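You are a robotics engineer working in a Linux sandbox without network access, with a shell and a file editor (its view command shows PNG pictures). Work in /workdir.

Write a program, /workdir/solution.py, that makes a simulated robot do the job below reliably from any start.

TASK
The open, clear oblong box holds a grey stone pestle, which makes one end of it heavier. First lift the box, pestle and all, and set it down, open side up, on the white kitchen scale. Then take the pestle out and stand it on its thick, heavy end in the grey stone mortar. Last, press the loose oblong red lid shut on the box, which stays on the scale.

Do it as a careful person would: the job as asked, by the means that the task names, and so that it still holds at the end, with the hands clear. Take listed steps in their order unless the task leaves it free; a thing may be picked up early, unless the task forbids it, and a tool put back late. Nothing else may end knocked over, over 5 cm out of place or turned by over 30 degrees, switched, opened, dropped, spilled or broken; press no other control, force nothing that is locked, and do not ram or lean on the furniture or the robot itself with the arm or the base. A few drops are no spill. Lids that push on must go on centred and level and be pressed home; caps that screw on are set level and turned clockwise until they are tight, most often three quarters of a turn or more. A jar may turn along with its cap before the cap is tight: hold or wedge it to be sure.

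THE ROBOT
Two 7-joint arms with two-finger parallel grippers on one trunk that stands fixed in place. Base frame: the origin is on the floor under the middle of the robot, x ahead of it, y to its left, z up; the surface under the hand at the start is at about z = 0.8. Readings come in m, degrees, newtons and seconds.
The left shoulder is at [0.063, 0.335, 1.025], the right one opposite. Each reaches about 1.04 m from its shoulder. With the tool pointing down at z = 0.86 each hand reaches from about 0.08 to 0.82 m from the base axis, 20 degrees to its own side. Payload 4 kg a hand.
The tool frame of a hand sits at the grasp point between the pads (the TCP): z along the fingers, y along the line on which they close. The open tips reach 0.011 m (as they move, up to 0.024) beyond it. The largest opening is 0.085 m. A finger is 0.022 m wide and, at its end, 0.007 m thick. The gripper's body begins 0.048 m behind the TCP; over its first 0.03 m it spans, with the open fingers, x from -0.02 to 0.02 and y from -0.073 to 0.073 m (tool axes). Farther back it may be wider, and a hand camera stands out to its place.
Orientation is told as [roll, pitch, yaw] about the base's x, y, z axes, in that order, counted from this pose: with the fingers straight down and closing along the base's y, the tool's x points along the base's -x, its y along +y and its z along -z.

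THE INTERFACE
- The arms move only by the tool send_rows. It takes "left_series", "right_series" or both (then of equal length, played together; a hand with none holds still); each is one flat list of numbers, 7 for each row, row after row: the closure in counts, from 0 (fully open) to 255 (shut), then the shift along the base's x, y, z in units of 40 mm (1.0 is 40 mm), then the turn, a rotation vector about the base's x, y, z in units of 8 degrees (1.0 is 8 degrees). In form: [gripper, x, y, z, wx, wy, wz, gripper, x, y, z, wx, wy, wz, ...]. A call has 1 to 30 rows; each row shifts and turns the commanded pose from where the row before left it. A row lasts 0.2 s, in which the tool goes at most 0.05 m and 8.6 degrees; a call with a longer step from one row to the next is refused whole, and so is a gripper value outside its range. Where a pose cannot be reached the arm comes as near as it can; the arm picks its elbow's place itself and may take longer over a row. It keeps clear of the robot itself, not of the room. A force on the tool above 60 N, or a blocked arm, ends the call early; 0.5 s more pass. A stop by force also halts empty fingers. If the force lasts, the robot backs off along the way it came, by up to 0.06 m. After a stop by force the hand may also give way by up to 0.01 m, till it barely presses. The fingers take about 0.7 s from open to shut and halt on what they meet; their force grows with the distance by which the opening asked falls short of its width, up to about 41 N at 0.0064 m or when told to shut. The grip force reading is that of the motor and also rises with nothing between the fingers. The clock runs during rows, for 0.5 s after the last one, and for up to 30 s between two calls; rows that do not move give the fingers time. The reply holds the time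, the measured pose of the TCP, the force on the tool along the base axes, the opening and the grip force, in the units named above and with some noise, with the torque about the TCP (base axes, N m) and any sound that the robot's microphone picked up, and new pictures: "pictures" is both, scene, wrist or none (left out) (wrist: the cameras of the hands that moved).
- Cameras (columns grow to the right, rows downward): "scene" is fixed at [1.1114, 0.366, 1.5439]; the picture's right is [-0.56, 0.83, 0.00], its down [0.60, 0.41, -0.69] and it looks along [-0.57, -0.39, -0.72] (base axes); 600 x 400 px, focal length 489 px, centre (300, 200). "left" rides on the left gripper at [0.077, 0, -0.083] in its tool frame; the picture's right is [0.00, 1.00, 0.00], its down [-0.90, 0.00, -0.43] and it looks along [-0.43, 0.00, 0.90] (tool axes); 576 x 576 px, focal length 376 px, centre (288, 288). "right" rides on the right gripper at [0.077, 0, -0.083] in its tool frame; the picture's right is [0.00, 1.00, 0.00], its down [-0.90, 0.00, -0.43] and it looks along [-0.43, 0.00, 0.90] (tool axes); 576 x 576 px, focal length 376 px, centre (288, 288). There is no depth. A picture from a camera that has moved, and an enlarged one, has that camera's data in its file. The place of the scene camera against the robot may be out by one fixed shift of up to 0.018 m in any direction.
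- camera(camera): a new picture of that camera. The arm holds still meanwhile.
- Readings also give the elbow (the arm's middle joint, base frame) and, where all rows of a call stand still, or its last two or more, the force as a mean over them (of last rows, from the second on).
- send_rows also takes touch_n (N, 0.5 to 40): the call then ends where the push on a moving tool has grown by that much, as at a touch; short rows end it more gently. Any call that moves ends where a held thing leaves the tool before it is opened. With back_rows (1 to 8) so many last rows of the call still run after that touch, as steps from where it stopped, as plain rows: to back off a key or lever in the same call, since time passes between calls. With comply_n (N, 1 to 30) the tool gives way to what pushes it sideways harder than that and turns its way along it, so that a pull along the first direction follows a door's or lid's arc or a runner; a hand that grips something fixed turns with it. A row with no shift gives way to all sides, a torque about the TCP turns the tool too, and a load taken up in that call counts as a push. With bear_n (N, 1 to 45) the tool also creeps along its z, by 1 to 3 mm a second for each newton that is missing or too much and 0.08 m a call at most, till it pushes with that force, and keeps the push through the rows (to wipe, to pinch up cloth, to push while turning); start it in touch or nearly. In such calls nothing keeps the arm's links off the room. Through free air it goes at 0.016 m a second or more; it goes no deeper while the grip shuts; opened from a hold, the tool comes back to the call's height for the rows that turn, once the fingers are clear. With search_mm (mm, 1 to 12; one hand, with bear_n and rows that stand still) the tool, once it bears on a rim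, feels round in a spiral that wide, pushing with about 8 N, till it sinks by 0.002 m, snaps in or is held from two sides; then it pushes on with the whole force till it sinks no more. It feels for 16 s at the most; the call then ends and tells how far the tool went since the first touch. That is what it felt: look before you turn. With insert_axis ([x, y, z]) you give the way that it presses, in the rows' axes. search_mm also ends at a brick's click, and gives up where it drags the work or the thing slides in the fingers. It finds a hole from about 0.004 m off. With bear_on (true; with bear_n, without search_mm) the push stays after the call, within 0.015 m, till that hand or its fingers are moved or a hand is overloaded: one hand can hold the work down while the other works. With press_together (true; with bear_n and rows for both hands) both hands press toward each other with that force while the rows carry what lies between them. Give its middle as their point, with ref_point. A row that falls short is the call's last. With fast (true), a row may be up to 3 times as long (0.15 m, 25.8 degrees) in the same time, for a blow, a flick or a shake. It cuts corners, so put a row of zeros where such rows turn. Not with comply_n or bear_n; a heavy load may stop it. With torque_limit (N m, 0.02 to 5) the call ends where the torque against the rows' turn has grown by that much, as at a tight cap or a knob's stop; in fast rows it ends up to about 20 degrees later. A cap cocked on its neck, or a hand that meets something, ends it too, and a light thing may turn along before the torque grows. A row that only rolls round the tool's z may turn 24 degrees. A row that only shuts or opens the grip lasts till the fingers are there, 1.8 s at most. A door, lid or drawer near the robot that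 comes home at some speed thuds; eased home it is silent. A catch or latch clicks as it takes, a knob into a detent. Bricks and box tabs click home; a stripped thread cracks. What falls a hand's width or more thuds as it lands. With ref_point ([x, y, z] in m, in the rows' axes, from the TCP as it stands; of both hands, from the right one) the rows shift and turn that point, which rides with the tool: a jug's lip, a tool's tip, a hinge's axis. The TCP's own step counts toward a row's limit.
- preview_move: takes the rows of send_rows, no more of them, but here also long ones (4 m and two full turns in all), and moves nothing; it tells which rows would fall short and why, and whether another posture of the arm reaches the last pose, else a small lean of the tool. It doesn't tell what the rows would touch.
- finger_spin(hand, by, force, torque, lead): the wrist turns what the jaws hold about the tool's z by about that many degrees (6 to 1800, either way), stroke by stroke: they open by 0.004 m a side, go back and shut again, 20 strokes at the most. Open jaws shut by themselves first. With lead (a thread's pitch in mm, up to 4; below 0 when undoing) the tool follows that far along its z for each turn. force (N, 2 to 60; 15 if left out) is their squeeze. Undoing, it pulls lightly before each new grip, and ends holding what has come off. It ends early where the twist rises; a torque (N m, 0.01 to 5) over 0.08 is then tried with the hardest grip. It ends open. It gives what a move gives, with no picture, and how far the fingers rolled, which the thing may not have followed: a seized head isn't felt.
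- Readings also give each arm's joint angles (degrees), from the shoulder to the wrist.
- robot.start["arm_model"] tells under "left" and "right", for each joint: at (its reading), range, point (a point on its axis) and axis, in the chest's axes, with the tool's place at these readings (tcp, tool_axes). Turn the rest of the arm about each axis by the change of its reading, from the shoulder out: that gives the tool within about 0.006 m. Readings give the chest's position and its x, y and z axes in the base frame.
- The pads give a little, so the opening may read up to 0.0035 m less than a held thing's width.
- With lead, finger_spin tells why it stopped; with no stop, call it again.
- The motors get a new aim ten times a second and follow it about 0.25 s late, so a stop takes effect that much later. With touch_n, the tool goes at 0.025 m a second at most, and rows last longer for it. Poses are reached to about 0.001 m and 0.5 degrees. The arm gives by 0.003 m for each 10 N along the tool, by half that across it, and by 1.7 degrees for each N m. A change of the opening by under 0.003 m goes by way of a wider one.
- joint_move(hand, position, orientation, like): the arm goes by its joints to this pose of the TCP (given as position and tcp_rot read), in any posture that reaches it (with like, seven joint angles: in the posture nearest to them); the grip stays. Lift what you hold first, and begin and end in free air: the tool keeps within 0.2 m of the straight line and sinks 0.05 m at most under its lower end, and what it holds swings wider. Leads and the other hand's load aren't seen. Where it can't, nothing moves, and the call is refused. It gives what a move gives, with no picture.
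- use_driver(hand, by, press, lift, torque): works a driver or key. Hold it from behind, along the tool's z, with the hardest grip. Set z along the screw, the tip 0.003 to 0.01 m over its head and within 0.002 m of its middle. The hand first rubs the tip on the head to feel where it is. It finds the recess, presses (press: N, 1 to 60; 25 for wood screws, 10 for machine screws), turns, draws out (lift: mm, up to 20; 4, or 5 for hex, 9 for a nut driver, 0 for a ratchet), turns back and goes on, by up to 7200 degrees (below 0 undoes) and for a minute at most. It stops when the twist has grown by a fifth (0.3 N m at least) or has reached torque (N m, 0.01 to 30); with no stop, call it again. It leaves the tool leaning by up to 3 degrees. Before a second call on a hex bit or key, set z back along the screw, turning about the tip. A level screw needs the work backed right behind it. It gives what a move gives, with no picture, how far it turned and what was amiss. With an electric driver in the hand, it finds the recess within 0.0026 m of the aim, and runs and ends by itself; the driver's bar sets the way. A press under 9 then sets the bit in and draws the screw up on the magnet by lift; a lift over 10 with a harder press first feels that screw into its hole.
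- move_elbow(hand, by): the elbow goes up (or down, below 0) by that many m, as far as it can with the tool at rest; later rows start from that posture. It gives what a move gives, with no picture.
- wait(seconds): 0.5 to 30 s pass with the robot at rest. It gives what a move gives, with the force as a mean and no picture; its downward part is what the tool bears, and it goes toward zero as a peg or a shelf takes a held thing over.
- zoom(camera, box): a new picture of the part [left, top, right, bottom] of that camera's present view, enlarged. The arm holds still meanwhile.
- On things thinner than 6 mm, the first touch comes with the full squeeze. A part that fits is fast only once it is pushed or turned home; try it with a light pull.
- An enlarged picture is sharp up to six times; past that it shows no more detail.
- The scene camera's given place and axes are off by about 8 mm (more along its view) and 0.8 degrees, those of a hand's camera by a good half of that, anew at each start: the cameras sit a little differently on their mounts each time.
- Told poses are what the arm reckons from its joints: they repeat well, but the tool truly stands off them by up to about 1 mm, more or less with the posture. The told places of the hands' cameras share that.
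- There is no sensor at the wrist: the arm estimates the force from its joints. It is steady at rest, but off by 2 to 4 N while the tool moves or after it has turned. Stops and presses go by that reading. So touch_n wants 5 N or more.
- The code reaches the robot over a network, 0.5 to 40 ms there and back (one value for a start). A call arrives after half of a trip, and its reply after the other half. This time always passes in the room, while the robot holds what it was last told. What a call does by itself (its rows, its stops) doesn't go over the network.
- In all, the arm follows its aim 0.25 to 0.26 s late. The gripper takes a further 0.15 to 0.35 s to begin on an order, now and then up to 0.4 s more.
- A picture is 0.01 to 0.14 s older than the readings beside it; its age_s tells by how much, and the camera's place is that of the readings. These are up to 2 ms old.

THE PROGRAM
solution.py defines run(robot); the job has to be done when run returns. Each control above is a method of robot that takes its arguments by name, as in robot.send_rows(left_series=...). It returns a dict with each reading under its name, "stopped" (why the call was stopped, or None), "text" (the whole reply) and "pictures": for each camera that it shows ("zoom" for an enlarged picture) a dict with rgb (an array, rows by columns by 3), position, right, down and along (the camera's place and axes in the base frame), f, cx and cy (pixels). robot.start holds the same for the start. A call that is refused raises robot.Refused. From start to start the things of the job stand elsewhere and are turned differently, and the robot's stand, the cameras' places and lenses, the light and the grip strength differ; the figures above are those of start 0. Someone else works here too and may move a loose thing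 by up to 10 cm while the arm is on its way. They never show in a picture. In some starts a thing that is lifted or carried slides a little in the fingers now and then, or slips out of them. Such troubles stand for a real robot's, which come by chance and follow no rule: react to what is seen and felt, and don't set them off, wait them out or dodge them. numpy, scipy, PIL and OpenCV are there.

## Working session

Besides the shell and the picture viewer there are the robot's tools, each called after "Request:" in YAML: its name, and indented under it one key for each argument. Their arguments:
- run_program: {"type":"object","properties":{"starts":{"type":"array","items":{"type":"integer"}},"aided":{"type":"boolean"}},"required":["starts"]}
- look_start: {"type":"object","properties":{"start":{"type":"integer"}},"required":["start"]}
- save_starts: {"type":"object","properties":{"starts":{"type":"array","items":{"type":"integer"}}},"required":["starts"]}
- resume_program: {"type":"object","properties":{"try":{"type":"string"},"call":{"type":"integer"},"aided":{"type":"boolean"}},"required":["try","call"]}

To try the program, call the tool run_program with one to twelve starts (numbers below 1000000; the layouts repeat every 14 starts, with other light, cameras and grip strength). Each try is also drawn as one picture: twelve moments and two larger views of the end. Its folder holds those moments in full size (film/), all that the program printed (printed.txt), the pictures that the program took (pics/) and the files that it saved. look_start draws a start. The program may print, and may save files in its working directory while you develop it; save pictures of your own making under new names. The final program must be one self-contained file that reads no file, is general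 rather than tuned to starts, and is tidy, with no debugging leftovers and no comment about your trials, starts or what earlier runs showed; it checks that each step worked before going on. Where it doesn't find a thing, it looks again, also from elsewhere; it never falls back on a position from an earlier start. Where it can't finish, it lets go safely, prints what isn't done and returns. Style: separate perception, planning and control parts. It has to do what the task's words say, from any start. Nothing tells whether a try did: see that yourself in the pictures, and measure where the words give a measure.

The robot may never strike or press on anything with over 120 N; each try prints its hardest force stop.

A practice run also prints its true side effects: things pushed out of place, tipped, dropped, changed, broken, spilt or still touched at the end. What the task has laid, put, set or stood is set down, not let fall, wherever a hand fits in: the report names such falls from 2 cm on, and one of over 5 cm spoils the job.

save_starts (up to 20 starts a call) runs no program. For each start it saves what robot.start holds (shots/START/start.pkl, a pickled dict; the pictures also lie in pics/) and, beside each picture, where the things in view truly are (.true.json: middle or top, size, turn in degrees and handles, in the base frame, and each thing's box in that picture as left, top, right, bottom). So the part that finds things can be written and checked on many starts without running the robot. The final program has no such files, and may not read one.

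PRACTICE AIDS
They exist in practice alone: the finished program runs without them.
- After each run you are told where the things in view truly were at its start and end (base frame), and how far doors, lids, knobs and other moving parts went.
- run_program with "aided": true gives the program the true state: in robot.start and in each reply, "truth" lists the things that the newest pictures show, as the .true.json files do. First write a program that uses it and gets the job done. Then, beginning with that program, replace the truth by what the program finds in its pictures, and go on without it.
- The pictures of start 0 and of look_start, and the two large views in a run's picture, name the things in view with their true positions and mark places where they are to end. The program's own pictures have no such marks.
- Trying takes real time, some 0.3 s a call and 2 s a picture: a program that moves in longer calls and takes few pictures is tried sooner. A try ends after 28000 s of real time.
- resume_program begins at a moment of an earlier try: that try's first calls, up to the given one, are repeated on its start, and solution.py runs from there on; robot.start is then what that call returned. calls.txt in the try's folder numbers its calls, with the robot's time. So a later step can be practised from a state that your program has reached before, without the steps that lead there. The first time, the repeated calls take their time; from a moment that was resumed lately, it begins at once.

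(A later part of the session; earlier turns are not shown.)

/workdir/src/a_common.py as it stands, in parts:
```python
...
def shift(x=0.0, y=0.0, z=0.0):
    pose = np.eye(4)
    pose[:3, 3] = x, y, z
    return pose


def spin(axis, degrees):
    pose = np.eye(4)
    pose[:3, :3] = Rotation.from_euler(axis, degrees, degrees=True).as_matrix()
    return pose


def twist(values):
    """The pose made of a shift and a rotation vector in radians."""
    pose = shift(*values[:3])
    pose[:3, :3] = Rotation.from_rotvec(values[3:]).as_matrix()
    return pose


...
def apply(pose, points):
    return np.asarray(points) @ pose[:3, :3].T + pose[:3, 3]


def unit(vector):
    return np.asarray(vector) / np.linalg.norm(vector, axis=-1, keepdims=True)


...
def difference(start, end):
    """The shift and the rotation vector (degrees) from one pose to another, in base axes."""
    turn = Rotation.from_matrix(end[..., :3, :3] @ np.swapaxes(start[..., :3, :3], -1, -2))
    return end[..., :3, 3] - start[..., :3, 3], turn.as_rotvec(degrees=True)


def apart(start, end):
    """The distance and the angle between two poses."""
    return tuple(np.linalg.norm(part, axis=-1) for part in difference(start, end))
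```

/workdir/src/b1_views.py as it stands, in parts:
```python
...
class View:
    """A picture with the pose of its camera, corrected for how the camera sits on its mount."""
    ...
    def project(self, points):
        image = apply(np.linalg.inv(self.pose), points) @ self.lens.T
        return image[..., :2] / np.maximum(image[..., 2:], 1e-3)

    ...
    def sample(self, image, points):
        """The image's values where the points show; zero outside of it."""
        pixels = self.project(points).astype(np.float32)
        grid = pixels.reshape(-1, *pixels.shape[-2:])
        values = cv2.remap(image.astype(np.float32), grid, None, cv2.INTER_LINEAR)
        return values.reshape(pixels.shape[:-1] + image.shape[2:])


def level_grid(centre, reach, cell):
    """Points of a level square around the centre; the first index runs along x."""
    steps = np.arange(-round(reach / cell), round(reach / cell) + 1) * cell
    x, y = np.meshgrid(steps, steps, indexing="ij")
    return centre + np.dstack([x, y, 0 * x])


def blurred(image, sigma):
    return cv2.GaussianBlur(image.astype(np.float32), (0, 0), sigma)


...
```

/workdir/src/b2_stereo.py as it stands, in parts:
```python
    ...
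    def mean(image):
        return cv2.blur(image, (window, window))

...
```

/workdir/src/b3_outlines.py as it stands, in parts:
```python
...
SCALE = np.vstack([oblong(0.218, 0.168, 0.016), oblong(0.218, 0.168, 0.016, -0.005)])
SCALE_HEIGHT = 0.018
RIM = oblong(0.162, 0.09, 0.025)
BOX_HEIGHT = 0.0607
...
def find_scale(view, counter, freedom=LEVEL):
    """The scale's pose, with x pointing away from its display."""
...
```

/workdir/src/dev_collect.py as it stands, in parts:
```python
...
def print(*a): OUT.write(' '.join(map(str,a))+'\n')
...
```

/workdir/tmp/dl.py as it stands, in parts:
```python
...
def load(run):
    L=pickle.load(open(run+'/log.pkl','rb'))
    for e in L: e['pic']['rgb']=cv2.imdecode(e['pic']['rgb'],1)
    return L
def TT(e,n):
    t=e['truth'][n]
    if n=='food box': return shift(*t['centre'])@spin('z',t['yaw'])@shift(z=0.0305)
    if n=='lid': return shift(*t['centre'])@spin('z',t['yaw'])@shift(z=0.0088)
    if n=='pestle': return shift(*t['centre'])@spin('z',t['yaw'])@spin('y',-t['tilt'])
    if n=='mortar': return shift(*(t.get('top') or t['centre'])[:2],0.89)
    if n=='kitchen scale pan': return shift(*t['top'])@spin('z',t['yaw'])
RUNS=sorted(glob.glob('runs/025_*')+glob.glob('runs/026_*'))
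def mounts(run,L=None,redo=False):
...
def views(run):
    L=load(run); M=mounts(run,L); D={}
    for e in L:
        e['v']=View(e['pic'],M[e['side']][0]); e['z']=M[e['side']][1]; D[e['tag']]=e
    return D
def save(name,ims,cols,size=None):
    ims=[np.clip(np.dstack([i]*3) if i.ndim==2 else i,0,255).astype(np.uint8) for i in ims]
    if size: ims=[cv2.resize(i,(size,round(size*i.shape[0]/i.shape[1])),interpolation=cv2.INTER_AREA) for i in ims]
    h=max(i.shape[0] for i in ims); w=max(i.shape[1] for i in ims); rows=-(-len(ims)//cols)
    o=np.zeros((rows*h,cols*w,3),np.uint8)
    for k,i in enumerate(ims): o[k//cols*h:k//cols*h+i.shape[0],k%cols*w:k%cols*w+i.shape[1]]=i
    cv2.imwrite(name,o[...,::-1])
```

View /workdir/tmp/a.png

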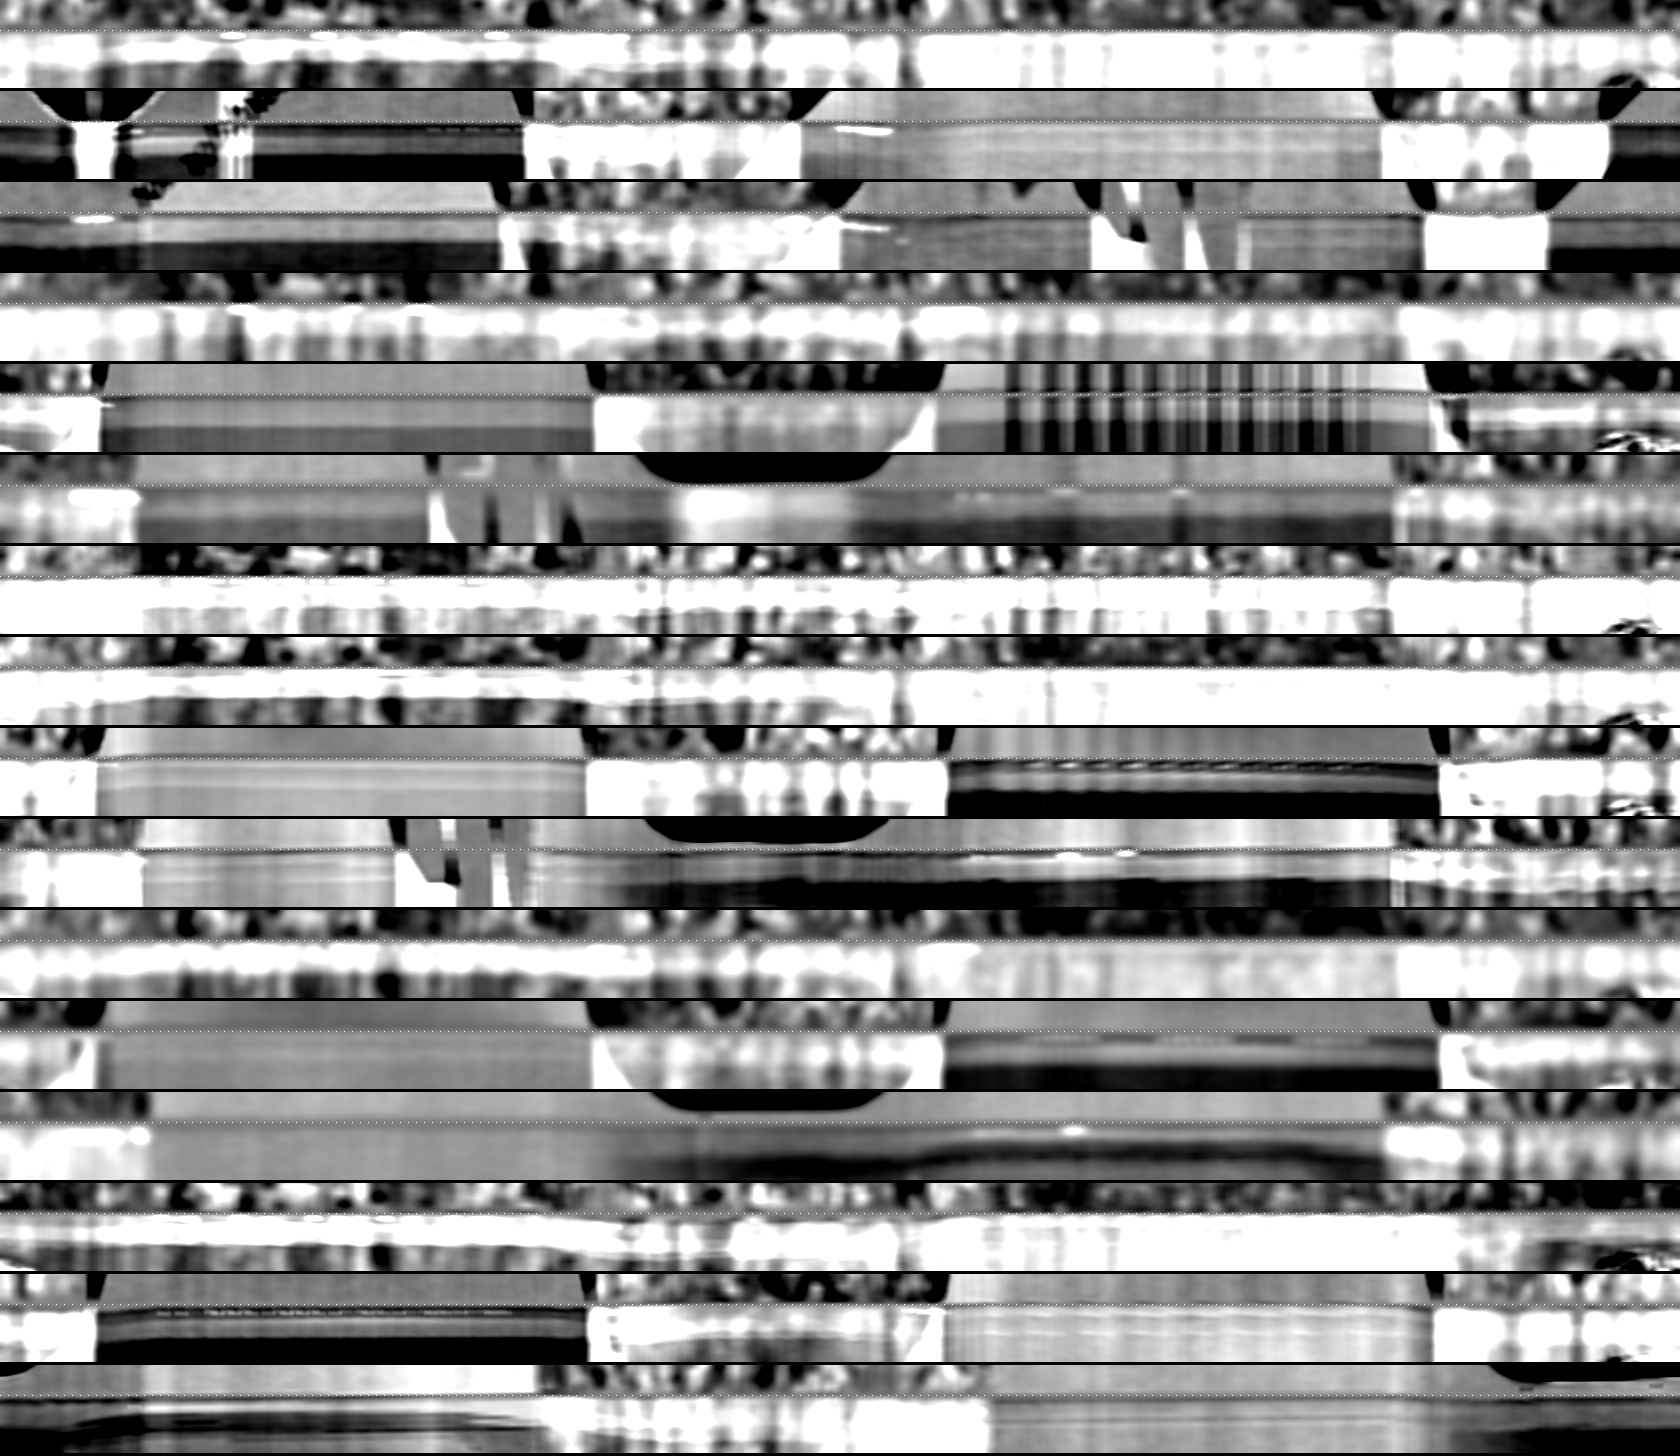

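```bash
cd /workdir && cat > src/b4_rim.py <<'E'


def rim_slopes(view, scale):
    """The picture's slopes, signed so that they point into the clear box across its rim.

    The rim is lighter than the counter and darker than the scale, whose own edge is left out.
    """
    behind = np.zeros(view.clear.shape, np.uint8)
    cv2.fillConvexPoly(behind, cv2.convexHull(np.int32(view.project(apply(scale, SCALE)).round())), 1)
    usable = view.clear & (cv2.morphologyEx(behind, cv2.MORPH_GRADIENT, np.ones((9, 9))) == 0)
    slopes = np.dstack(np.gradient(blurred(view.grey, 0.7))[::-1])
    steepness = np.linalg.norm(slopes, axis=2)
    slopes /= np.hypot(0.5 * steepness, blurred(steepness, 4) + 0.3)[..., None]
    return slopes * (usable * (1.0 - 2 * behind))[..., None], usable


def rim_support(view, slopes, points, normals):
    """How well the slopes at these points speak for a rim with these outward normals."""
    inward = unit(view.project(points - 0.001 * normals) - view.project(points))
    return (view.sample(slopes, points) * inward).sum(-1)


def find_rim(views, centre, reach, scale):
    """The level pose of the box's rim within reach of the centre and at its height, or None."""
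    closed = np.vstack([RIM, RIM[:1]])
    way = np.r_[0, np.cumsum(np.linalg.norm(np.diff(closed, axis=0), axis=1))]
    points = np.transpose([np.interp(np.arange(0, way[-1], 0.001), way, axis) for axis in closed.T])
    normals = unit(np.cross(np.roll(points, -2, axis=0) - np.roll(points, 2, axis=0), [0, 0, 1]))
    fields = [(view, *rim_slopes(view, scale)) for view in views]

    grid = level_grid(centre, reach + 0.1, 0.001)
    top = np.float32(np.dstack([sum(rim_support(view, slopes, grid, axis) for view, slopes, _ in fields)
                                for axis in np.eye(3)[:2]]))
    guesses = []
    for turn in (spin("z", yaw) for yaw in np.arange(0, 180, 1.5)):
        rows, columns = np.round(apply(turn, points)[:, :2].T / 0.001).astype(int) + 100
        pattern = np.zeros((201, 201, 2), np.float32)
        pattern[rows, columns] = apply(turn, normals)[:, :2]
        score = cv2.matchTemplate(top, pattern, cv2.TM_CCORR)
        row, column = np.unravel_index(score.argmax(), score.shape)
        guesses.append((score.max(), shift(*grid[row + 100, column + 100]) @ turn))
    pose = max(guesses, key=lambda guess: guess[0])[1]

    def support(pose):
        return sum(rim_support(view, slopes, apply(pose, points), normals @ pose[:3, :3].T)
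                   for view, slopes, _ in fields).sum()

    for step in (0.0006, 0.0003, 0.0003, 0.00015, 0.00007):
        moves = (np.indices((3, 3, 3)).reshape(3, -1).T - 1) * step
        pose = max((pose @ twist([x, y, 0, 0, 0, turn / 0.06]) for x, y, turn in moves), key=support)
    seen = sum(view.sample(usable, apply(pose, points)).sum() for view, _, usable in fields)
    share = seen / (len(points) * len(views))
    if DEBUG: return pose, support(pose) / max(seen, 1), share, guesses
    return pose if share > 0.5 and support(pose) > 0.5 * seen else None
E
cat > tmp/v7.py <<'E'
exec(open('tmp/dl.py').read())
DEBUG=True
for run in RUNS:
    D=views(run); S=find_scale(D['scale']['v'],D['scale']['z'])
    for ts in (('survey_near','survey_near2'),('pestle','pestle2'),('box_pre',),('box_set',),('pestle_on','pestle_on2'),('box_empty',)):
        if ts[0] not in D: continue
        e=D[ts[0]]; B=TT(e,'food box'); vs=[D[t]['v'] for t in ts]
        h=e['z']+BOX_HEIGHT+(0.018 if B[2,3]>0.87 else 0); t0=time.time()
        P,q,sh,F=find_rim(vs,np.r_[B[:2,3]+[0.013,-0.02],h],0.04,S); t1=time.time()
        d,a=difference(B,P)
        riv=max(s for s,p in F if apart(p,P)[0]>0.008 or 10<apart(p,P)[1]<170)/(sh*460*len(vs))
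        print(run[5:],ts[0],'fit',(d[:2]@B[:2,:2]*1e3).round(1),((a[2]+90)%180-90).round(1),'q %.2f riv %.2f seen %.2f t %.1f'%(q,riv,sh,t1-t0))
E
python3 tmp/v7.py
```

```text
025_start0 survey_near fit [ 1.9 -1.8] -0.5 q 1.11 riv 0.31 seen 1.00 t 1.2
025_start0 pestle fit [ 0.9 -1.6] -0.4 q 0.97 riv 0.29 seen 1.00 t 1.2
025_start0 box_pre fit [ 0.8 -0.7] -0.1 q 1.24 riv 0.31 seen 0.83 t 1.0
025_start0 box_set fit [5.1 3.1] -1.6 q 0.63 riv 0.42 seen 0.74 t 1.0
025_start0 pestle_on fit [0.  1.1] -0.1 q 0.84 riv 0.26 seen 0.94 t 1.2
025_start7 survey_near fit [ 0.7 -0.9] -0.4 q 1.10 riv 0.31 seen 1.00 t 1.2
025_start7 pestle fit [ 0.  -0.8] -0.2 q 0.98 riv 0.29 seen 1.00 t 1.2
025_start7 box_pre fit [ 0.1 -1. ] -0.0 q 1.25 riv 0.46 seen 0.82 t 1.0
025_start7 box_set fit [-0.7 -1.1] 0.4 q 0.65 riv 0.42 seen 0.70 t 0.9
025_start7 pestle_on fit [-0.5 -0.5] 0.4 q 0.71 riv 0.35 seen 0.88 t 1.1
025_start7 box_empty fit [ 0.5 -0.7] 0.4 q 1.07 riv 0.40 seen 0.59 t 1.0
026_start100 survey_near fit [ 1.1 -1. ] -0.4 q 1.13 riv 0.31 seen 1.00 t 1.1
026_start100 pestle fit [ 0.4 -1. ] -0.2 q 1.21 riv 0.29 seen 1.00 t 1.1
026_start100 box_pre fit [ 0.  -1.4] -0.1 q 1.32 riv 0.47 seen 0.80 t 1.0
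026_start101 survey_near fit [-1.1 -1. ] -0.4 q 1.15 riv 0.33 seen 1.00 t 1.1
026_start101 pestle fit [-1.6 -0.8] -0.4 q 1.11 riv 0.29 seen 1.00 t 1.2
026_start101 box_pre fit [-1.7 -1.4] -0.1 q 1.24 riv 0.44 seen 0.85 t 1.0
026_start101 box_set fit [-0.1  0.2] 0.0 q 0.97 riv 0.47 seen 0.77 t 0.9
026_start101 pestle_on fit [2.6 6.2] -0.2 q 0.73 riv 0.37 seen 0.94 t 1.0
026_start101 box_empty fit [0.7 4.7] -0.6 q 0.91 riv 0.45 seen 0.52 t 1.0
026_start102 survey_near fit [-0.1 -0.1] -0.4 q 1.10 riv 0.34 seen 1.00 t 1.1
026_start102 pestle fit [-0.5  0.7] -0.2 q 0.95 riv 0.29 seen 1.00 t 0.9
026_start102 box_pre fit [-1.  1.] -0.1 q 1.19 riv 0.50 seen 0.79 t 0.9
026_start102 box_set fit [-0.6  1.5] 0.2 q 0.97 riv 0.46 seen 0.68 t 0.9
026_start102 pestle_on fit [-0.2 -4. ] 0.4 q 0.75 riv 0.36 seen 0.89 t 1.1
026_start103 survey_near fit [1.8 0.7] -0.5 q 1.15 riv 0.32 seen 1.00 t 1.1
026_start103 pestle fit [1.1 0.8] -0.4 q 1.08 riv 0.33 seen 1.00 t 1.1
026_start103 box_pre fit [1.1 0.8] -0.6 q 1.22 riv 0.41 seen 0.72 t 1.0
026_start104 survey_near fit [2.3 0.3] -0.5 q 1.11 riv 0.35 seen 1.00 t 0.9
026_start104 pestle fit [1.7 0.5] -0.4 q 0.99 riv 0.36 seen 1.00 t 1.0
026_start104 box_pre fit [1.2 0. ] -0.6 q 1.28 riv 0.51 seen 0.70 t 1.0
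026_start106 survey_near fit [3.6 0.9] -0.5 q 1.19 riv 0.30 seen 1.00 t 1.1
026_start106 pestle fit [2.6 1.4] -0.4 q 1.17 riv 0.33 seen 1.00 t 1.0
026_start106 box_pre fit [2.3 1.3] -0.3 q 1.28 riv 0.49 seen 0.81 t 0.8
026_start106 box_set fit [2.7 4.9] -0.6 q 0.72 riv 0.39 seen 0.77 t 1.0
026_start106 pestle_on fit [-1.5  4.1] -0.5 q 0.72 riv 0.27 seen 0.95 t 1.0
026_start106 box_empty fit [3.1 4.3] 0.9 q 0.86 riv 0.34 seen 0.64 t 0.7
026_start109 survey_near fit [-0.5 -1. ] -0.4 q 1.16 riv 0.39 seen 1.00 t 0.9
026_start109 pestle fit [-0.4 -0.9] -0.3 q 0.98 riv 0.29 seen 1.00 t 0.9
026_start109 box_pre fit [-0.2 -1.9] -0.4 q 1.18 riv 0.33 seen 0.82 t 1.0
026_start109 box_set fit [ 4.8 -6.1] 0.2 q 0.59 riv 0.34 seen 0.77 t 0.9
026_start109 pestle_on fit [-0.3 -5.9] -0.0 q 0.68 riv 0.26 seen 0.95 t 1.0
026_start109 box_empty fit [ 0.1 -0.8] 0.2 q 1.03 riv 0.38 seen 0.86 t 1.0
026_start111 survey_near fit [1.7 1.9] -0.6 q 1.19 riv 0.39 seen 1.00 t 0.9
026_start111 pestle fit [0.6 1.4] -0.6 q 1.14 riv 0.33 seen 1.00 t 1.0
026_start111 box_pre fit [0.6 1.1] -0.6 q 1.25 riv 0.40 seen 0.81 t 0.8
026_start111 box_set fit [6.4 4.4] -0.3 q 0.71 riv 0.43 seen 0.77 t 0.8
026_start111 pestle_on fit [1.1 4. ] -0.1 q 0.69 riv 0.29 seen 0.94 t 1.0
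026_start111 box_empty fit [-1.1 -0.1] 0.1 q 0.91 riv 0.38 seen 0.89 t 0.9
026_start99 survey_near fit [ 0.7 -0.5] -0.4 q 1.10 riv 0.33 seen 1.00 t 1.0
026_start99 pestle fit [-0.2 -0.2] -0.3 q 0.99 riv 0.34 seen 1.00 t 1.0
026_start99 box_pre fit [-0.3  0.2] -0.4 q 1.23 riv 0.41 seen 0.71 t 0.9
026_start99 box_set fit [0.7 0. ] 0.3 q 0.88 riv 0.43 seen 0.65 t 1.0
026_start99 pestle_on fit [-0.2  0.4] 0.2 q 0.82 riv 0.29 seen 0.86 t 1.1
026_start99 box_empty fit [ 1.1 -4. ] -0.4 q 0.98 riv 0.43 seen 0.58 t 0.9
```

```bash
cd /workdir && cat > src/b4_rim.py <<'E'


class RimEvidence:
    """What one view says about where the clear box's rim runs.

    Going inward, the picture brightens at the rim's outer edge where the counter is behind it
    and darkens where the scale is; at the flange's inner edge it darkens.
    """

    def __init__(self, view, scale):
        self.view = view
        behind = np.zeros(view.clear.shape, np.uint8)
        cv2.fillConvexPoly(behind, cv2.convexHull(np.int32(view.project(apply(scale, SCALE)))), 1)
        self.usable = view.clear & (cv2.morphologyEx(behind, cv2.MORPH_GRADIENT, np.ones((9, 9))) == 0)
        slopes = np.dstack(np.gradient(blurred(view.grey, 0.7))[::-1])
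        steepness = np.linalg.norm(slopes, axis=2)
        slopes *= (self.usable / np.hypot(0.5 * steepness, blurred(steepness, 4) + 0.3))[..., None]
        self.outer, self.inner = np.where(behind[..., None], -slopes, slopes), -slopes

    def edge(self, slopes, points, normals):
        inward = unit(self.view.project(points - 0.001 * normals) - self.view.project(points))
        return (self.view.sample(slopes, points) * inward).sum(-1)

    def support(self, points, normals):
        return (self.edge(self.outer, points, normals)
                + 0.5 * self.edge(self.inner, points - FLANGE * normals, normals)).sum()


def find_rim(views, centre, reach, scale):
    """The level pose of the box's rim within reach of the centre and at its height, or None."""
    closed = np.vstack([RIM, RIM[:1]])
    way = np.r_[0, np.cumsum(np.linalg.norm(np.diff(closed, axis=0), axis=1))]
    points = np.transpose([np.interp(np.arange(0, way[-1], 0.001), way, axis) for axis in closed.T])
    normals = unit(np.cross(np.roll(points, -2, axis=0) - np.roll(points, 2, axis=0), [0, 0, 1]))
    witnesses = [RimEvidence(view, scale) for view in views]

    def support(pose):
        return sum(one.support(apply(pose, points), normals @ pose[:3, :3].T) for one in witnesses)

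    grid = level_grid(centre, reach + 0.1, 0.001)
    top = np.float32(np.dstack([sum(one.edge(one.outer, grid, axis) for one in witnesses)
                                for axis in np.eye(3)[:2]]))
    guesses = []
    for turn in (spin("z", yaw) for yaw in np.arange(0, 180, 1.5)):
        rows, columns = np.round(apply(turn, points)[:, :2].T / 0.001).astype(int) + 100
        pattern = np.zeros((201, 201, 2), np.float32)
        pattern[rows, columns] = apply(turn, normals)[:, :2]
        score = cv2.matchTemplate(top, pattern, cv2.TM_CCORR)
        row, column = np.unravel_index(score.argmax(), score.shape)
        guesses.append(shift(*grid[row + 100, column + 100]) @ turn)
    pose = max(guesses, key=support)
    for step, count in ((0.0007, (19, 19, 3)), (0.0003, (5, 5, 5)), (0.0001, (5, 5, 5))):
        moves = (np.indices(count).reshape(3, -1).T - np.array(count) // 2) * step
        pose = max((pose @ twist([x, y, 0, 0, 0, turn / 0.06]) for x, y, turn in moves), key=support)
    seen = sum(one.view.sample(one.usable, apply(pose, points)).sum() for one in witnesses)
    if DEBUG: return pose, support(pose) / max(seen, 1), seen / (len(points) * len(views)), [(support(g),g) for g in guesses]
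    return pose if seen > 0.5 * len(points) * len(views) and support(pose) > 0.65 * seen else None
E
sed -i 's/^RIM = oblong(0.162, 0.09, 0.025)/RIM = oblong(0.162, 0.09, 0.025)\nFLANGE = 0.0047/' src/b3_outlines.py; python3 tmp/v7.py | grep -v -e survey_near -e ' pestle '
```

```text
025_start0 box_pre fit [ 0.9 -0.8] -0.1 q 1.53 riv 0.46 seen 0.83 t 2.4
025_start0 box_set fit [-0.1  2.2] 0.2 q 1.14 riv 0.53 seen 0.77 t 2.4
025_start0 pestle_on fit [-0.   1.1] -0.1 q 1.19 riv 0.33 seen 0.94 t 3.3
025_start7 box_pre fit [ 0.1 -1. ] -0.1 q 1.44 riv 0.61 seen 0.82 t 2.2
025_start7 box_set fit [-0.6 -1. ] 0.4 q 0.87 riv 0.55 seen 0.71 t 2.2
025_start7 pestle_on fit [-0.6 -0.4] 0.4 q 0.98 riv 0.43 seen 0.88 t 3.6
025_start7 box_empty fit [ 0.3 -0.8] 0.5 q 1.48 riv 0.46 seen 0.59 t 2.1
026_start100 box_pre fit [ 0.1 -1.4] -0.1 q 1.65 riv 0.69 seen 0.80 t 2.1
026_start101 box_pre fit [-1.7 -1.4] -0.2 q 1.55 riv 0.68 seen 0.85 t 2.0
026_start101 box_set fit [0.  0.2] 0.1 q 1.39 riv 0.58 seen 0.73 t 2.3
026_start101 pestle_on fit [2.7 1.6] -0.3 q 1.22 riv 0.44 seen 0.94 t 3.8
026_start101 box_empty fit [-0.   1.7] -3.3 q 1.00 riv 0.54 seen 0.51 t 2.1
026_start102 box_pre fit [-1.1  1.1] -0.2 q 1.44 riv 0.73 seen 0.79 t 2.1
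026_start102 box_set fit [-0.5  1.5] 0.3 q 1.28 riv 0.66 seen 0.68 t 2.2
026_start102 pestle_on fit [-0.4  1. ] 0.4 q 1.45 riv 0.60 seen 0.82 t 3.6
026_start103 box_pre fit [1.1 0.6] -0.3 q 1.55 riv 0.70 seen 0.72 t 2.2
026_start104 box_pre fit [ 1.2 -0.1] -0.4 q 1.38 riv 0.68 seen 0.70 t 2.3
026_start106 box_pre fit [2.3 1.2] -0.4 q 1.46 riv 0.65 seen 0.81 t 2.5
026_start106 box_set fit [-1.9  0.2] -0.5 q 1.34 riv 0.57 seen 0.66 t 2.4
026_start106 pestle_on fit [-1.6 -0.9] -0.6 q 1.03 riv 0.40 seen 0.95 t 3.7
026_start106 box_empty fit [-2.  -0.8] 0.4 q 1.60 riv 0.48 seen 0.54 t 2.1
026_start109 box_pre fit [-0.3 -2. ] -0.5 q 1.35 riv 0.37 seen 0.82 t 2.5
026_start109 box_set fit [-0.  -2.1] 1.2 q 0.75 riv 0.45 seen 0.72 t 2.5
026_start109 pestle_on fit [-0.3 -5.9] -0.2 q 0.76 riv 0.34 seen 0.95 t 3.9
026_start109 box_empty fit [ 0.3 -0.8] 0.3 q 1.15 riv 0.39 seen 0.85 t 2.4
026_start111 box_pre fit [0.7 1. ] -0.7 q 1.42 riv 0.47 seen 0.81 t 2.5
026_start111 box_set fit [ 1.8 -0.1] 0.0 q 1.00 riv 0.57 seen 0.67 t 2.5
026_start111 pestle_on fit [1.2 2. ] -3.0 q 0.78 riv 0.38 seen 0.94 t 4.0
026_start111 box_empty fit [-1.2 -0.2] 0.3 q 1.19 riv 0.55 seen 0.86 t 2.3
026_start99 box_pre fit [-0.3  0.1] -0.4 q 1.41 riv 0.54 seen 0.71 t 2.6
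026_start99 box_set fit [0.7 0.1] 0.1 q 1.26 riv 0.55 seen 0.65 t 2.6
026_start99 pestle_on fit [-0.2  0.4] 0.2 q 1.14 riv 0.45 seen 0.87 t 4.3
026_start99 box_empty fit [1.2 0.9] 0.4 q 1.37 riv 0.46 seen 0.59 t 2.2
```

```bash
cd /workdir && cat > tmp/rimdata.py <<'E'
exec(open('tmp/dl.py').read())
out=[]
for run in RUNS:
    D=views(run); S=find_scale(D['scale']['v'],D['scale']['z'])
    for ts in (('pestle','pestle2'),('box_pre',),('box_set',),('pestle_on','pestle_on2'),('box_empty',)):
        if ts[0] not in D: continue
        e=D[ts[0]]; B=TT(e,'food box'); B[2,3]=e['z']+BOX_HEIGHT+(0.018 if B[2,3]>0.87 else 0)
        out.append((run[5:],ts[0],[(D[t]['pic'],mounts(run)[D[t]['side']][0]) for t in ts],B,S))
pickle.dump(out,open('tmp/rim.pkl','wb'))
E
python3 tmp/rimdata.py
cat > tmp/v9.py <<'E'
exec(open('tmp/dl.py').read())
R=pickle.load(open('tmp/rim.pkl','rb'))
closed = np.vstack([RIM, RIM[:1]])
way = np.r_[0, np.cumsum(np.linalg.norm(np.diff(closed, axis=0), axis=1))]
points = np.transpose([np.interp(np.arange(0, way[-1], 0.001), way, axis) for axis in closed.T])
normals = unit(np.cross(np.roll(points, -2, axis=0) - np.roll(points, 2, axis=0), [0, 0, 1]))
offs=np.arange(-40,31)*0.0003
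ims=[]
for run,t,pics,B,S in R:
    if t not in ('pestle_on','box_empty'): continue
    v=View(*pics[0]); pr=apply(B,points[:,None]+offs[:,None]*normals[:,None])
    g=v.sample(v.grey,pr); im=np.full((200,400,3),255,np.uint8)
    im[:,40*5]=200
    for k,(sel,col) in enumerate((((normals[:,1]>0.99)&(abs(points[:,0])<0.04),(255,0,0)),((normals[:,1]<-0.99)&(abs(points[:,0])<0.04),(0,0,255)))):
        p=np.median(g[sel]-g[sel][:,-10:].mean(1,keepdims=True),0)
        cv2.polylines(im,[np.int32(np.c_[np.arange(len(offs))*5,50-p*4])],False,col)
    cv2.putText(im,run[4:]+t,(5,190),0,0.5,(0,0,0)); im[-1]=0; ims.append(im)
save('tmp/a.png',ims,4)
E
python3 tmp/v9.py
```

```text
(no output)
```

View /workdir/tmp/a.png

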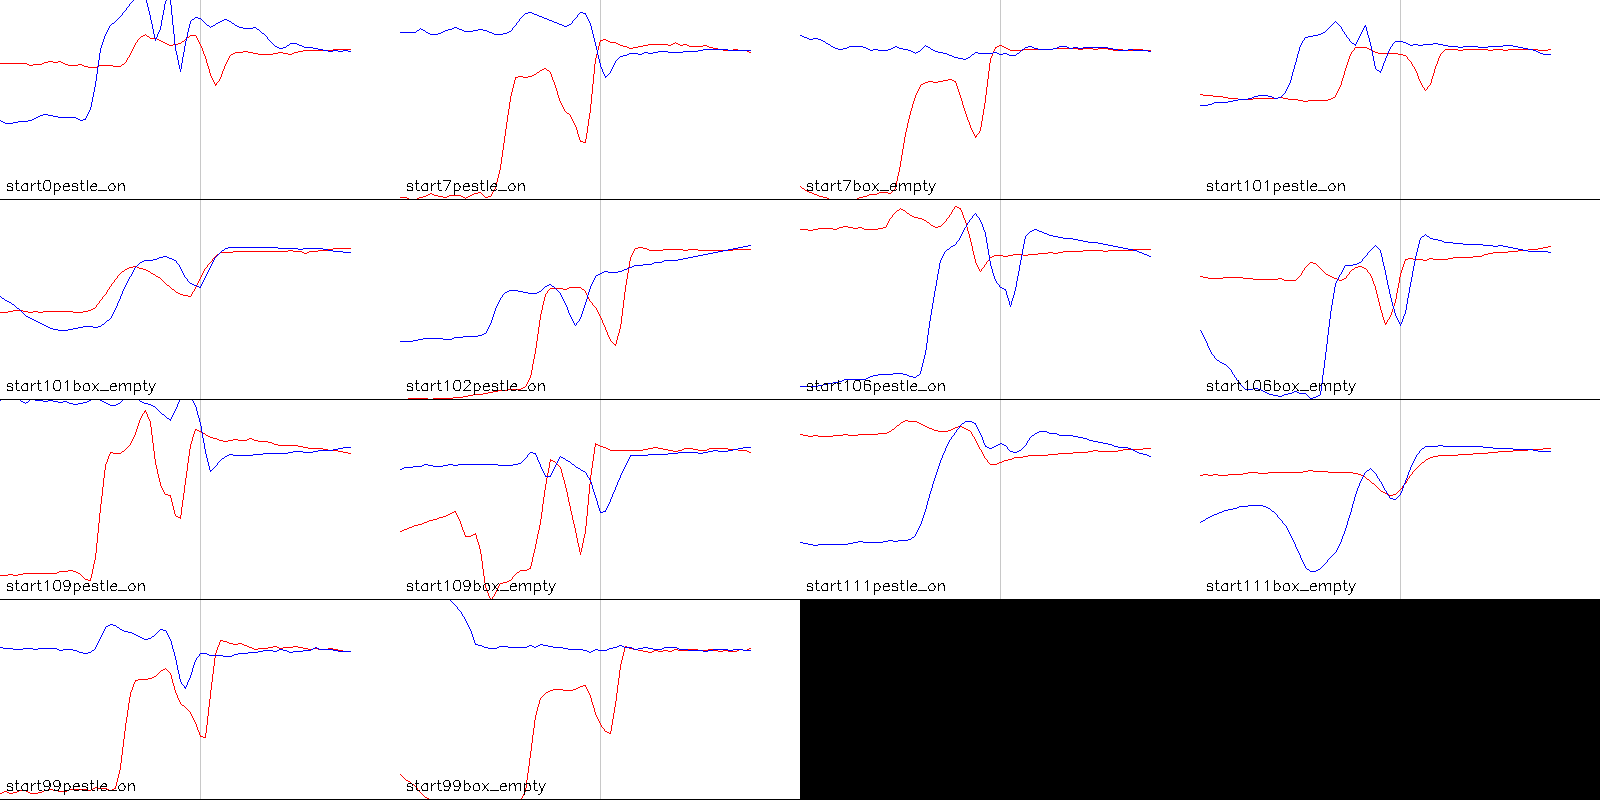

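```bash
cd /workdir && sed -i '/^FLANGE/d' src/b3_outlines.py && cat > src/b4_rim.py <<'E'


def rim_stretches(count=28, samples=16):
    """Points along the box's rim in stretches of equal length, and their outward normals."""
    closed = np.vstack([RIM, RIM[:1]])
    way = np.r_[0, np.cumsum(np.linalg.norm(np.diff(closed, axis=0), axis=1))]
    even = np.linspace(0, way[-1], count * samples, endpoint=False)
    points = np.transpose([np.interp(even, way, axis) for axis in closed.T])
    normals = unit(np.cross(np.roll(points, -2, axis=0) - np.roll(points, 2, axis=0), [0, 0, 1]))
    return points.reshape(count, samples, 3), normals.reshape(count, samples, 3)


def backdrop(view, scale):
    """Per pixel: 1 before the counter, -1 before the scale, 0 at its edge and at the fingers."""
    inside = np.zeros(view.clear.shape, np.uint8)
    cv2.fillConvexPoly(inside, cv2.convexHull(np.int32(view.project(apply(scale, SCALE)))), 1)
    edge = cv2.morphologyEx(inside, cv2.MORPH_GRADIENT, np.ones((7, 7)))
    return (1.0 - 2 * inside) * (view.clear & (edge == 0))


def rough_rim(views, centre, reach, scale):
    """The best match for a clear box, which lightens the counter and darkens the scale."""
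    grid = level_grid(centre, reach + 0.1, 0.001)
    inward = 0
    for view in views:
        slopes = np.dstack(np.gradient(blurred(view.sample(view.grey, grid), 1)))
        steepness = np.linalg.norm(slopes, axis=2)
        sign = view.sample(backdrop(view, scale), grid)
        inward += slopes * (sign / np.hypot(0.5 * steepness, blurred(steepness, 3) + 0.3))[..., None]
    points, normals = (part.reshape(-1, 3) for part in rim_stretches())
    guesses = []
    for turn in (spin("z", yaw) for yaw in range(0, 180, 2)):
        rows, columns = np.round(apply(turn, points)[:, :2].T / 0.001).astype(int) + 100
        pattern = np.zeros((201, 201, 2), np.float32)
        pattern[rows, columns] = -apply(turn, normals)[:, :2]
        score = cv2.matchTemplate(np.float32(inward), pattern, cv2.TM_CCORR)
        row, column = np.unravel_index(score.argmax(), score.shape)
        guesses.append((score.max(), shift(*grid[row + 100, column + 100]) @ turn))
    return max(guesses, key=lambda guess: guess[0])[1]


def rim_evidence(view, probes, scale):
    """How much each probe looks like the rim's edge: a step on the counter, a line on the scale."""
    profile = np.median(view.sample(view.grey, probes), axis=1)
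    sign = np.trunc(1.2 * view.sample(backdrop(view, scale), probes).mean(1))
    step = -ndimage.gaussian_filter1d(profile, 2, axis=1, order=1) * (sign > 0)
    smooth = ndimage.gaussian_filter1d(profile, 1, axis=1)
    line = np.roll(ndimage.black_tophat(smooth, (1, 17)), 3, axis=1) * (sign < 0)
    return (step / (abs(step).max(1, keepdims=True) + 1)
            + line / (line.max(1, keepdims=True) + 1.5)), abs(sign)


def find_rim(views, centre, reach, scale):
    """The level pose of the box's rim within reach of the centre and at its height, or None."""
    pose = rough_rim(views, centre, reach, scale)
    points, normals = rim_stretches()
    levers = np.dstack([normals[..., :2], np.cross(points, normals)[..., 2] / 0.06]).mean(1)
    offsets = np.arange(-50, 51) * 0.0002
    for step in (0.0006, 0.0002, 0.00005):
        probes = apply(pose, points[:, :, None] + offsets[:, None] * normals[:, :, None])
        evidence, seen = np.mean([rim_evidence(view, probes, scale) for view in views], axis=0)
        moves = (np.indices((25, 25, 17)).reshape(3, -1).T - [12, 12, 8]) * step
        support = sum(np.interp(moves @ lever, offsets, row) for lever, row in zip(levers, evidence))
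        x, y, turn = moves[support.argmax()]
        pose = pose @ twist([x, y, 0, 0, 0, turn / 0.06])
    seen = seen[:, 50]
    if DEBUG: return pose, support.max() / max(seen.sum(), 1), seen.mean()
    return pose if seen.mean() > 0.4 and support.max() > 0.45 * seen.sum() else None
E
cat > tmp/v7.py <<'E'
exec(open('tmp/dl.py').read())
DEBUG=True
for run,t,pics,B,S in pickle.load(open('tmp/rim.pkl','rb')):
    vs=[View(*p) for p in pics]; t0=time.time()
    P,q,sh=find_rim(vs,B[:3,3]+[0.013,-0.02,0],0.04,S); t1=time.time()
    d,a=difference(B,P)
    _,q2,sh2=find_rim(vs,B[:3,3]+[0.05,-0.06,0],0.03,S)
    print(run,t,'fit',(d[:2]@B[:2,:2]*1e3).round(1),((a[2]+90)%180-90).round(1),'q %.2f seen %.2f  false %.2f %.2f t %.1f'%(q,sh,q2,sh2,t1-t0))
E
python3 tmp/v7.py
```

```text
025_start0 pestle fit [-0.1 -1.5] -0.3 q 0.58 seen 1.00  false 0.28 0.71 t 0.7
025_start0 box_pre fit [ 0.8 -0.6] -0.0 q 0.79 seen 0.79  false 0.20 0.82 t 0.7
025_start0 box_set fit [-0.1  2.2] 0.1 q 0.61 seen 0.75  false 0.40 0.93 t 0.7
025_start0 pestle_on fit [0.2 1.2] 0.0 q 0.71 seen 0.88  false 0.13 0.93 t 0.7
025_start7 pestle fit [-0.3 -0.8] -0.2 q 0.58 seen 1.00  false 0.25 0.71 t 0.7
025_start7 box_pre fit [ 0.1 -1.1] 0.1 q 0.74 seen 0.79  false 0.38 0.89 t 0.7
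025_start7 box_set fit [-2.  32.7] 13.0 q 0.36 seen 0.71  false 0.36 0.71 t 0.7
025_start7 pestle_on fit [-0.6 -0.5] 0.3 q 0.57 seen 0.82  false 0.24 0.64 t 0.7
025_start7 box_empty fit [ 0.2 -0.9] 0.4 q 0.64 seen 0.54  false 0.14 0.93 t 0.6
026_start100 pestle fit [ 0.4 -0.8] -0.2 q 0.74 seen 1.00  false 0.28 0.82 t 0.7
026_start100 box_pre fit [ 0.1 -1.4] 0.1 q 0.80 seen 0.79  false 0.15 0.68 t 0.6
026_start101 pestle fit [-1.6 -0.8] -0.3 q 0.66 seen 1.00  false 0.14 1.00 t 0.7
026_start101 box_pre fit [-1.7 -1.5] -0.0 q 0.74 seen 0.82  false 0.32 0.93 t 0.7
026_start101 box_set fit [-0.2  0.2] 0.0 q 0.73 seen 0.68  false 0.17 0.89 t 0.6
026_start101 pestle_on fit [2.5 1.9] -0.1 q 0.58 seen 0.86  false 0.16 0.91 t 0.7
026_start101 box_empty fit [ 0.5 -0.3] 0.4 q 0.59 seen 0.46  false 0.21 0.93 t 0.7
026_start102 pestle fit [-0.4  0.8] -0.1 q 0.53 seen 1.00  false 0.31 1.00 t 0.7
026_start102 box_pre fit [-1.1  1.1] -0.2 q 0.69 seen 0.79  false 0.30 0.89 t 0.6
026_start102 box_set fit [-0.5  1.7] 0.8 q 0.64 seen 0.61  false 0.24 0.54 t 0.7
026_start102 pestle_on fit [-0.4  0.9] 0.4 q 0.65 seen 0.79  false 0.26 0.79 t 0.6
026_start103 pestle fit [1.1 0.7] -0.4 q 0.64 seen 1.00  false 0.30 1.00 t 0.6
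026_start103 box_pre fit [1.3 0.5] -0.4 q 0.67 seen 0.71  false 0.31 0.86 t 0.5
026_start104 pestle fit [2.  0.5] -0.4 q 0.57 seen 1.00  false 0.20 1.00 t 0.6
026_start104 box_pre fit [1.2 0.1] -0.6 q 0.78 seen 0.68  false 0.37 0.86 t 0.5
026_start106 pestle fit [2.5 1.4] -0.4 q 0.68 seen 1.00  false 0.28 0.82 t 0.6
026_start106 box_pre fit [2.3 1.2] -0.2 q 0.76 seen 0.79  false 0.22 0.89 t 0.5
026_start106 box_set fit [-2.   0.2] -0.6 q 0.82 seen 0.61  false 0.17 0.93 t 0.6
026_start106 pestle_on fit [-1.6 -0.9] -0.4 q 0.67 seen 0.88  false 0.18 0.91 t 0.7
026_start106 box_empty fit [-2.1 -0.6] 0.3 q 0.79 seen 0.50  false 0.18 0.93 t 0.6
026_start109 pestle fit [-1.7 -0.9] -0.2 q 0.57 seen 1.00  false 0.20 0.75 t 0.6
026_start109 box_pre fit [-0.3 -1.8] -0.4 q 0.65 seen 0.79  false 0.14 0.71 t 0.6
026_start109 box_set fit [-0.4 -1.8] 1.0 q 0.51 seen 0.68  false 0.59 0.54 t 0.5
026_start109 pestle_on fit [-0.1 -0.7] 0.0 q 0.53 seen 0.86  false 0.24 0.80 t 0.5
026_start109 box_empty fit [-0.6 -0.6] -0.1 q 0.72 seen 0.93  false 0.23 0.71 t 0.5
026_start111 pestle fit [0.5 1.3] -0.6 q 0.66 seen 1.00  false 0.22 0.75 t 0.7
026_start111 box_pre fit [0.5 1.1] -0.6 q 0.77 seen 0.79  false 0.21 0.79 t 0.5
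026_start111 box_set fit [1.8 0. ] 0.0 q 0.68 seen 0.57  false 0.33 0.93 t 0.5
026_start111 pestle_on fit [1.  0.1] -0.4 q 0.42 seen 0.86  false 0.32 0.89 t 0.6
026_start111 box_empty fit [-0.5 -0.1] 0.2 q 0.59 seen 0.93  false 0.14 0.61 t 0.5
026_start99 pestle fit [-0.  -0.2] -0.4 q 0.54 seen 1.00  false 0.20 0.93 t 0.6
026_start99 box_pre fit [-0.4  0. ] -0.4 q 0.70 seen 0.68  false 0.33 0.82 t 0.5
026_start99 box_set fit [-9.9 28.6] 14.4 q 0.35 seen 0.54  false 0.32 0.93 t 0.6
026_start99 pestle_on fit [0.  0.5] 0.2 q 0.61 seen 0.80  false 0.28 0.80 t 0.6
026_start99 box_empty fit [1.2 1.1] 0.4 q 0.62 seen 0.54  false 0.12 0.93 t 0.6
```

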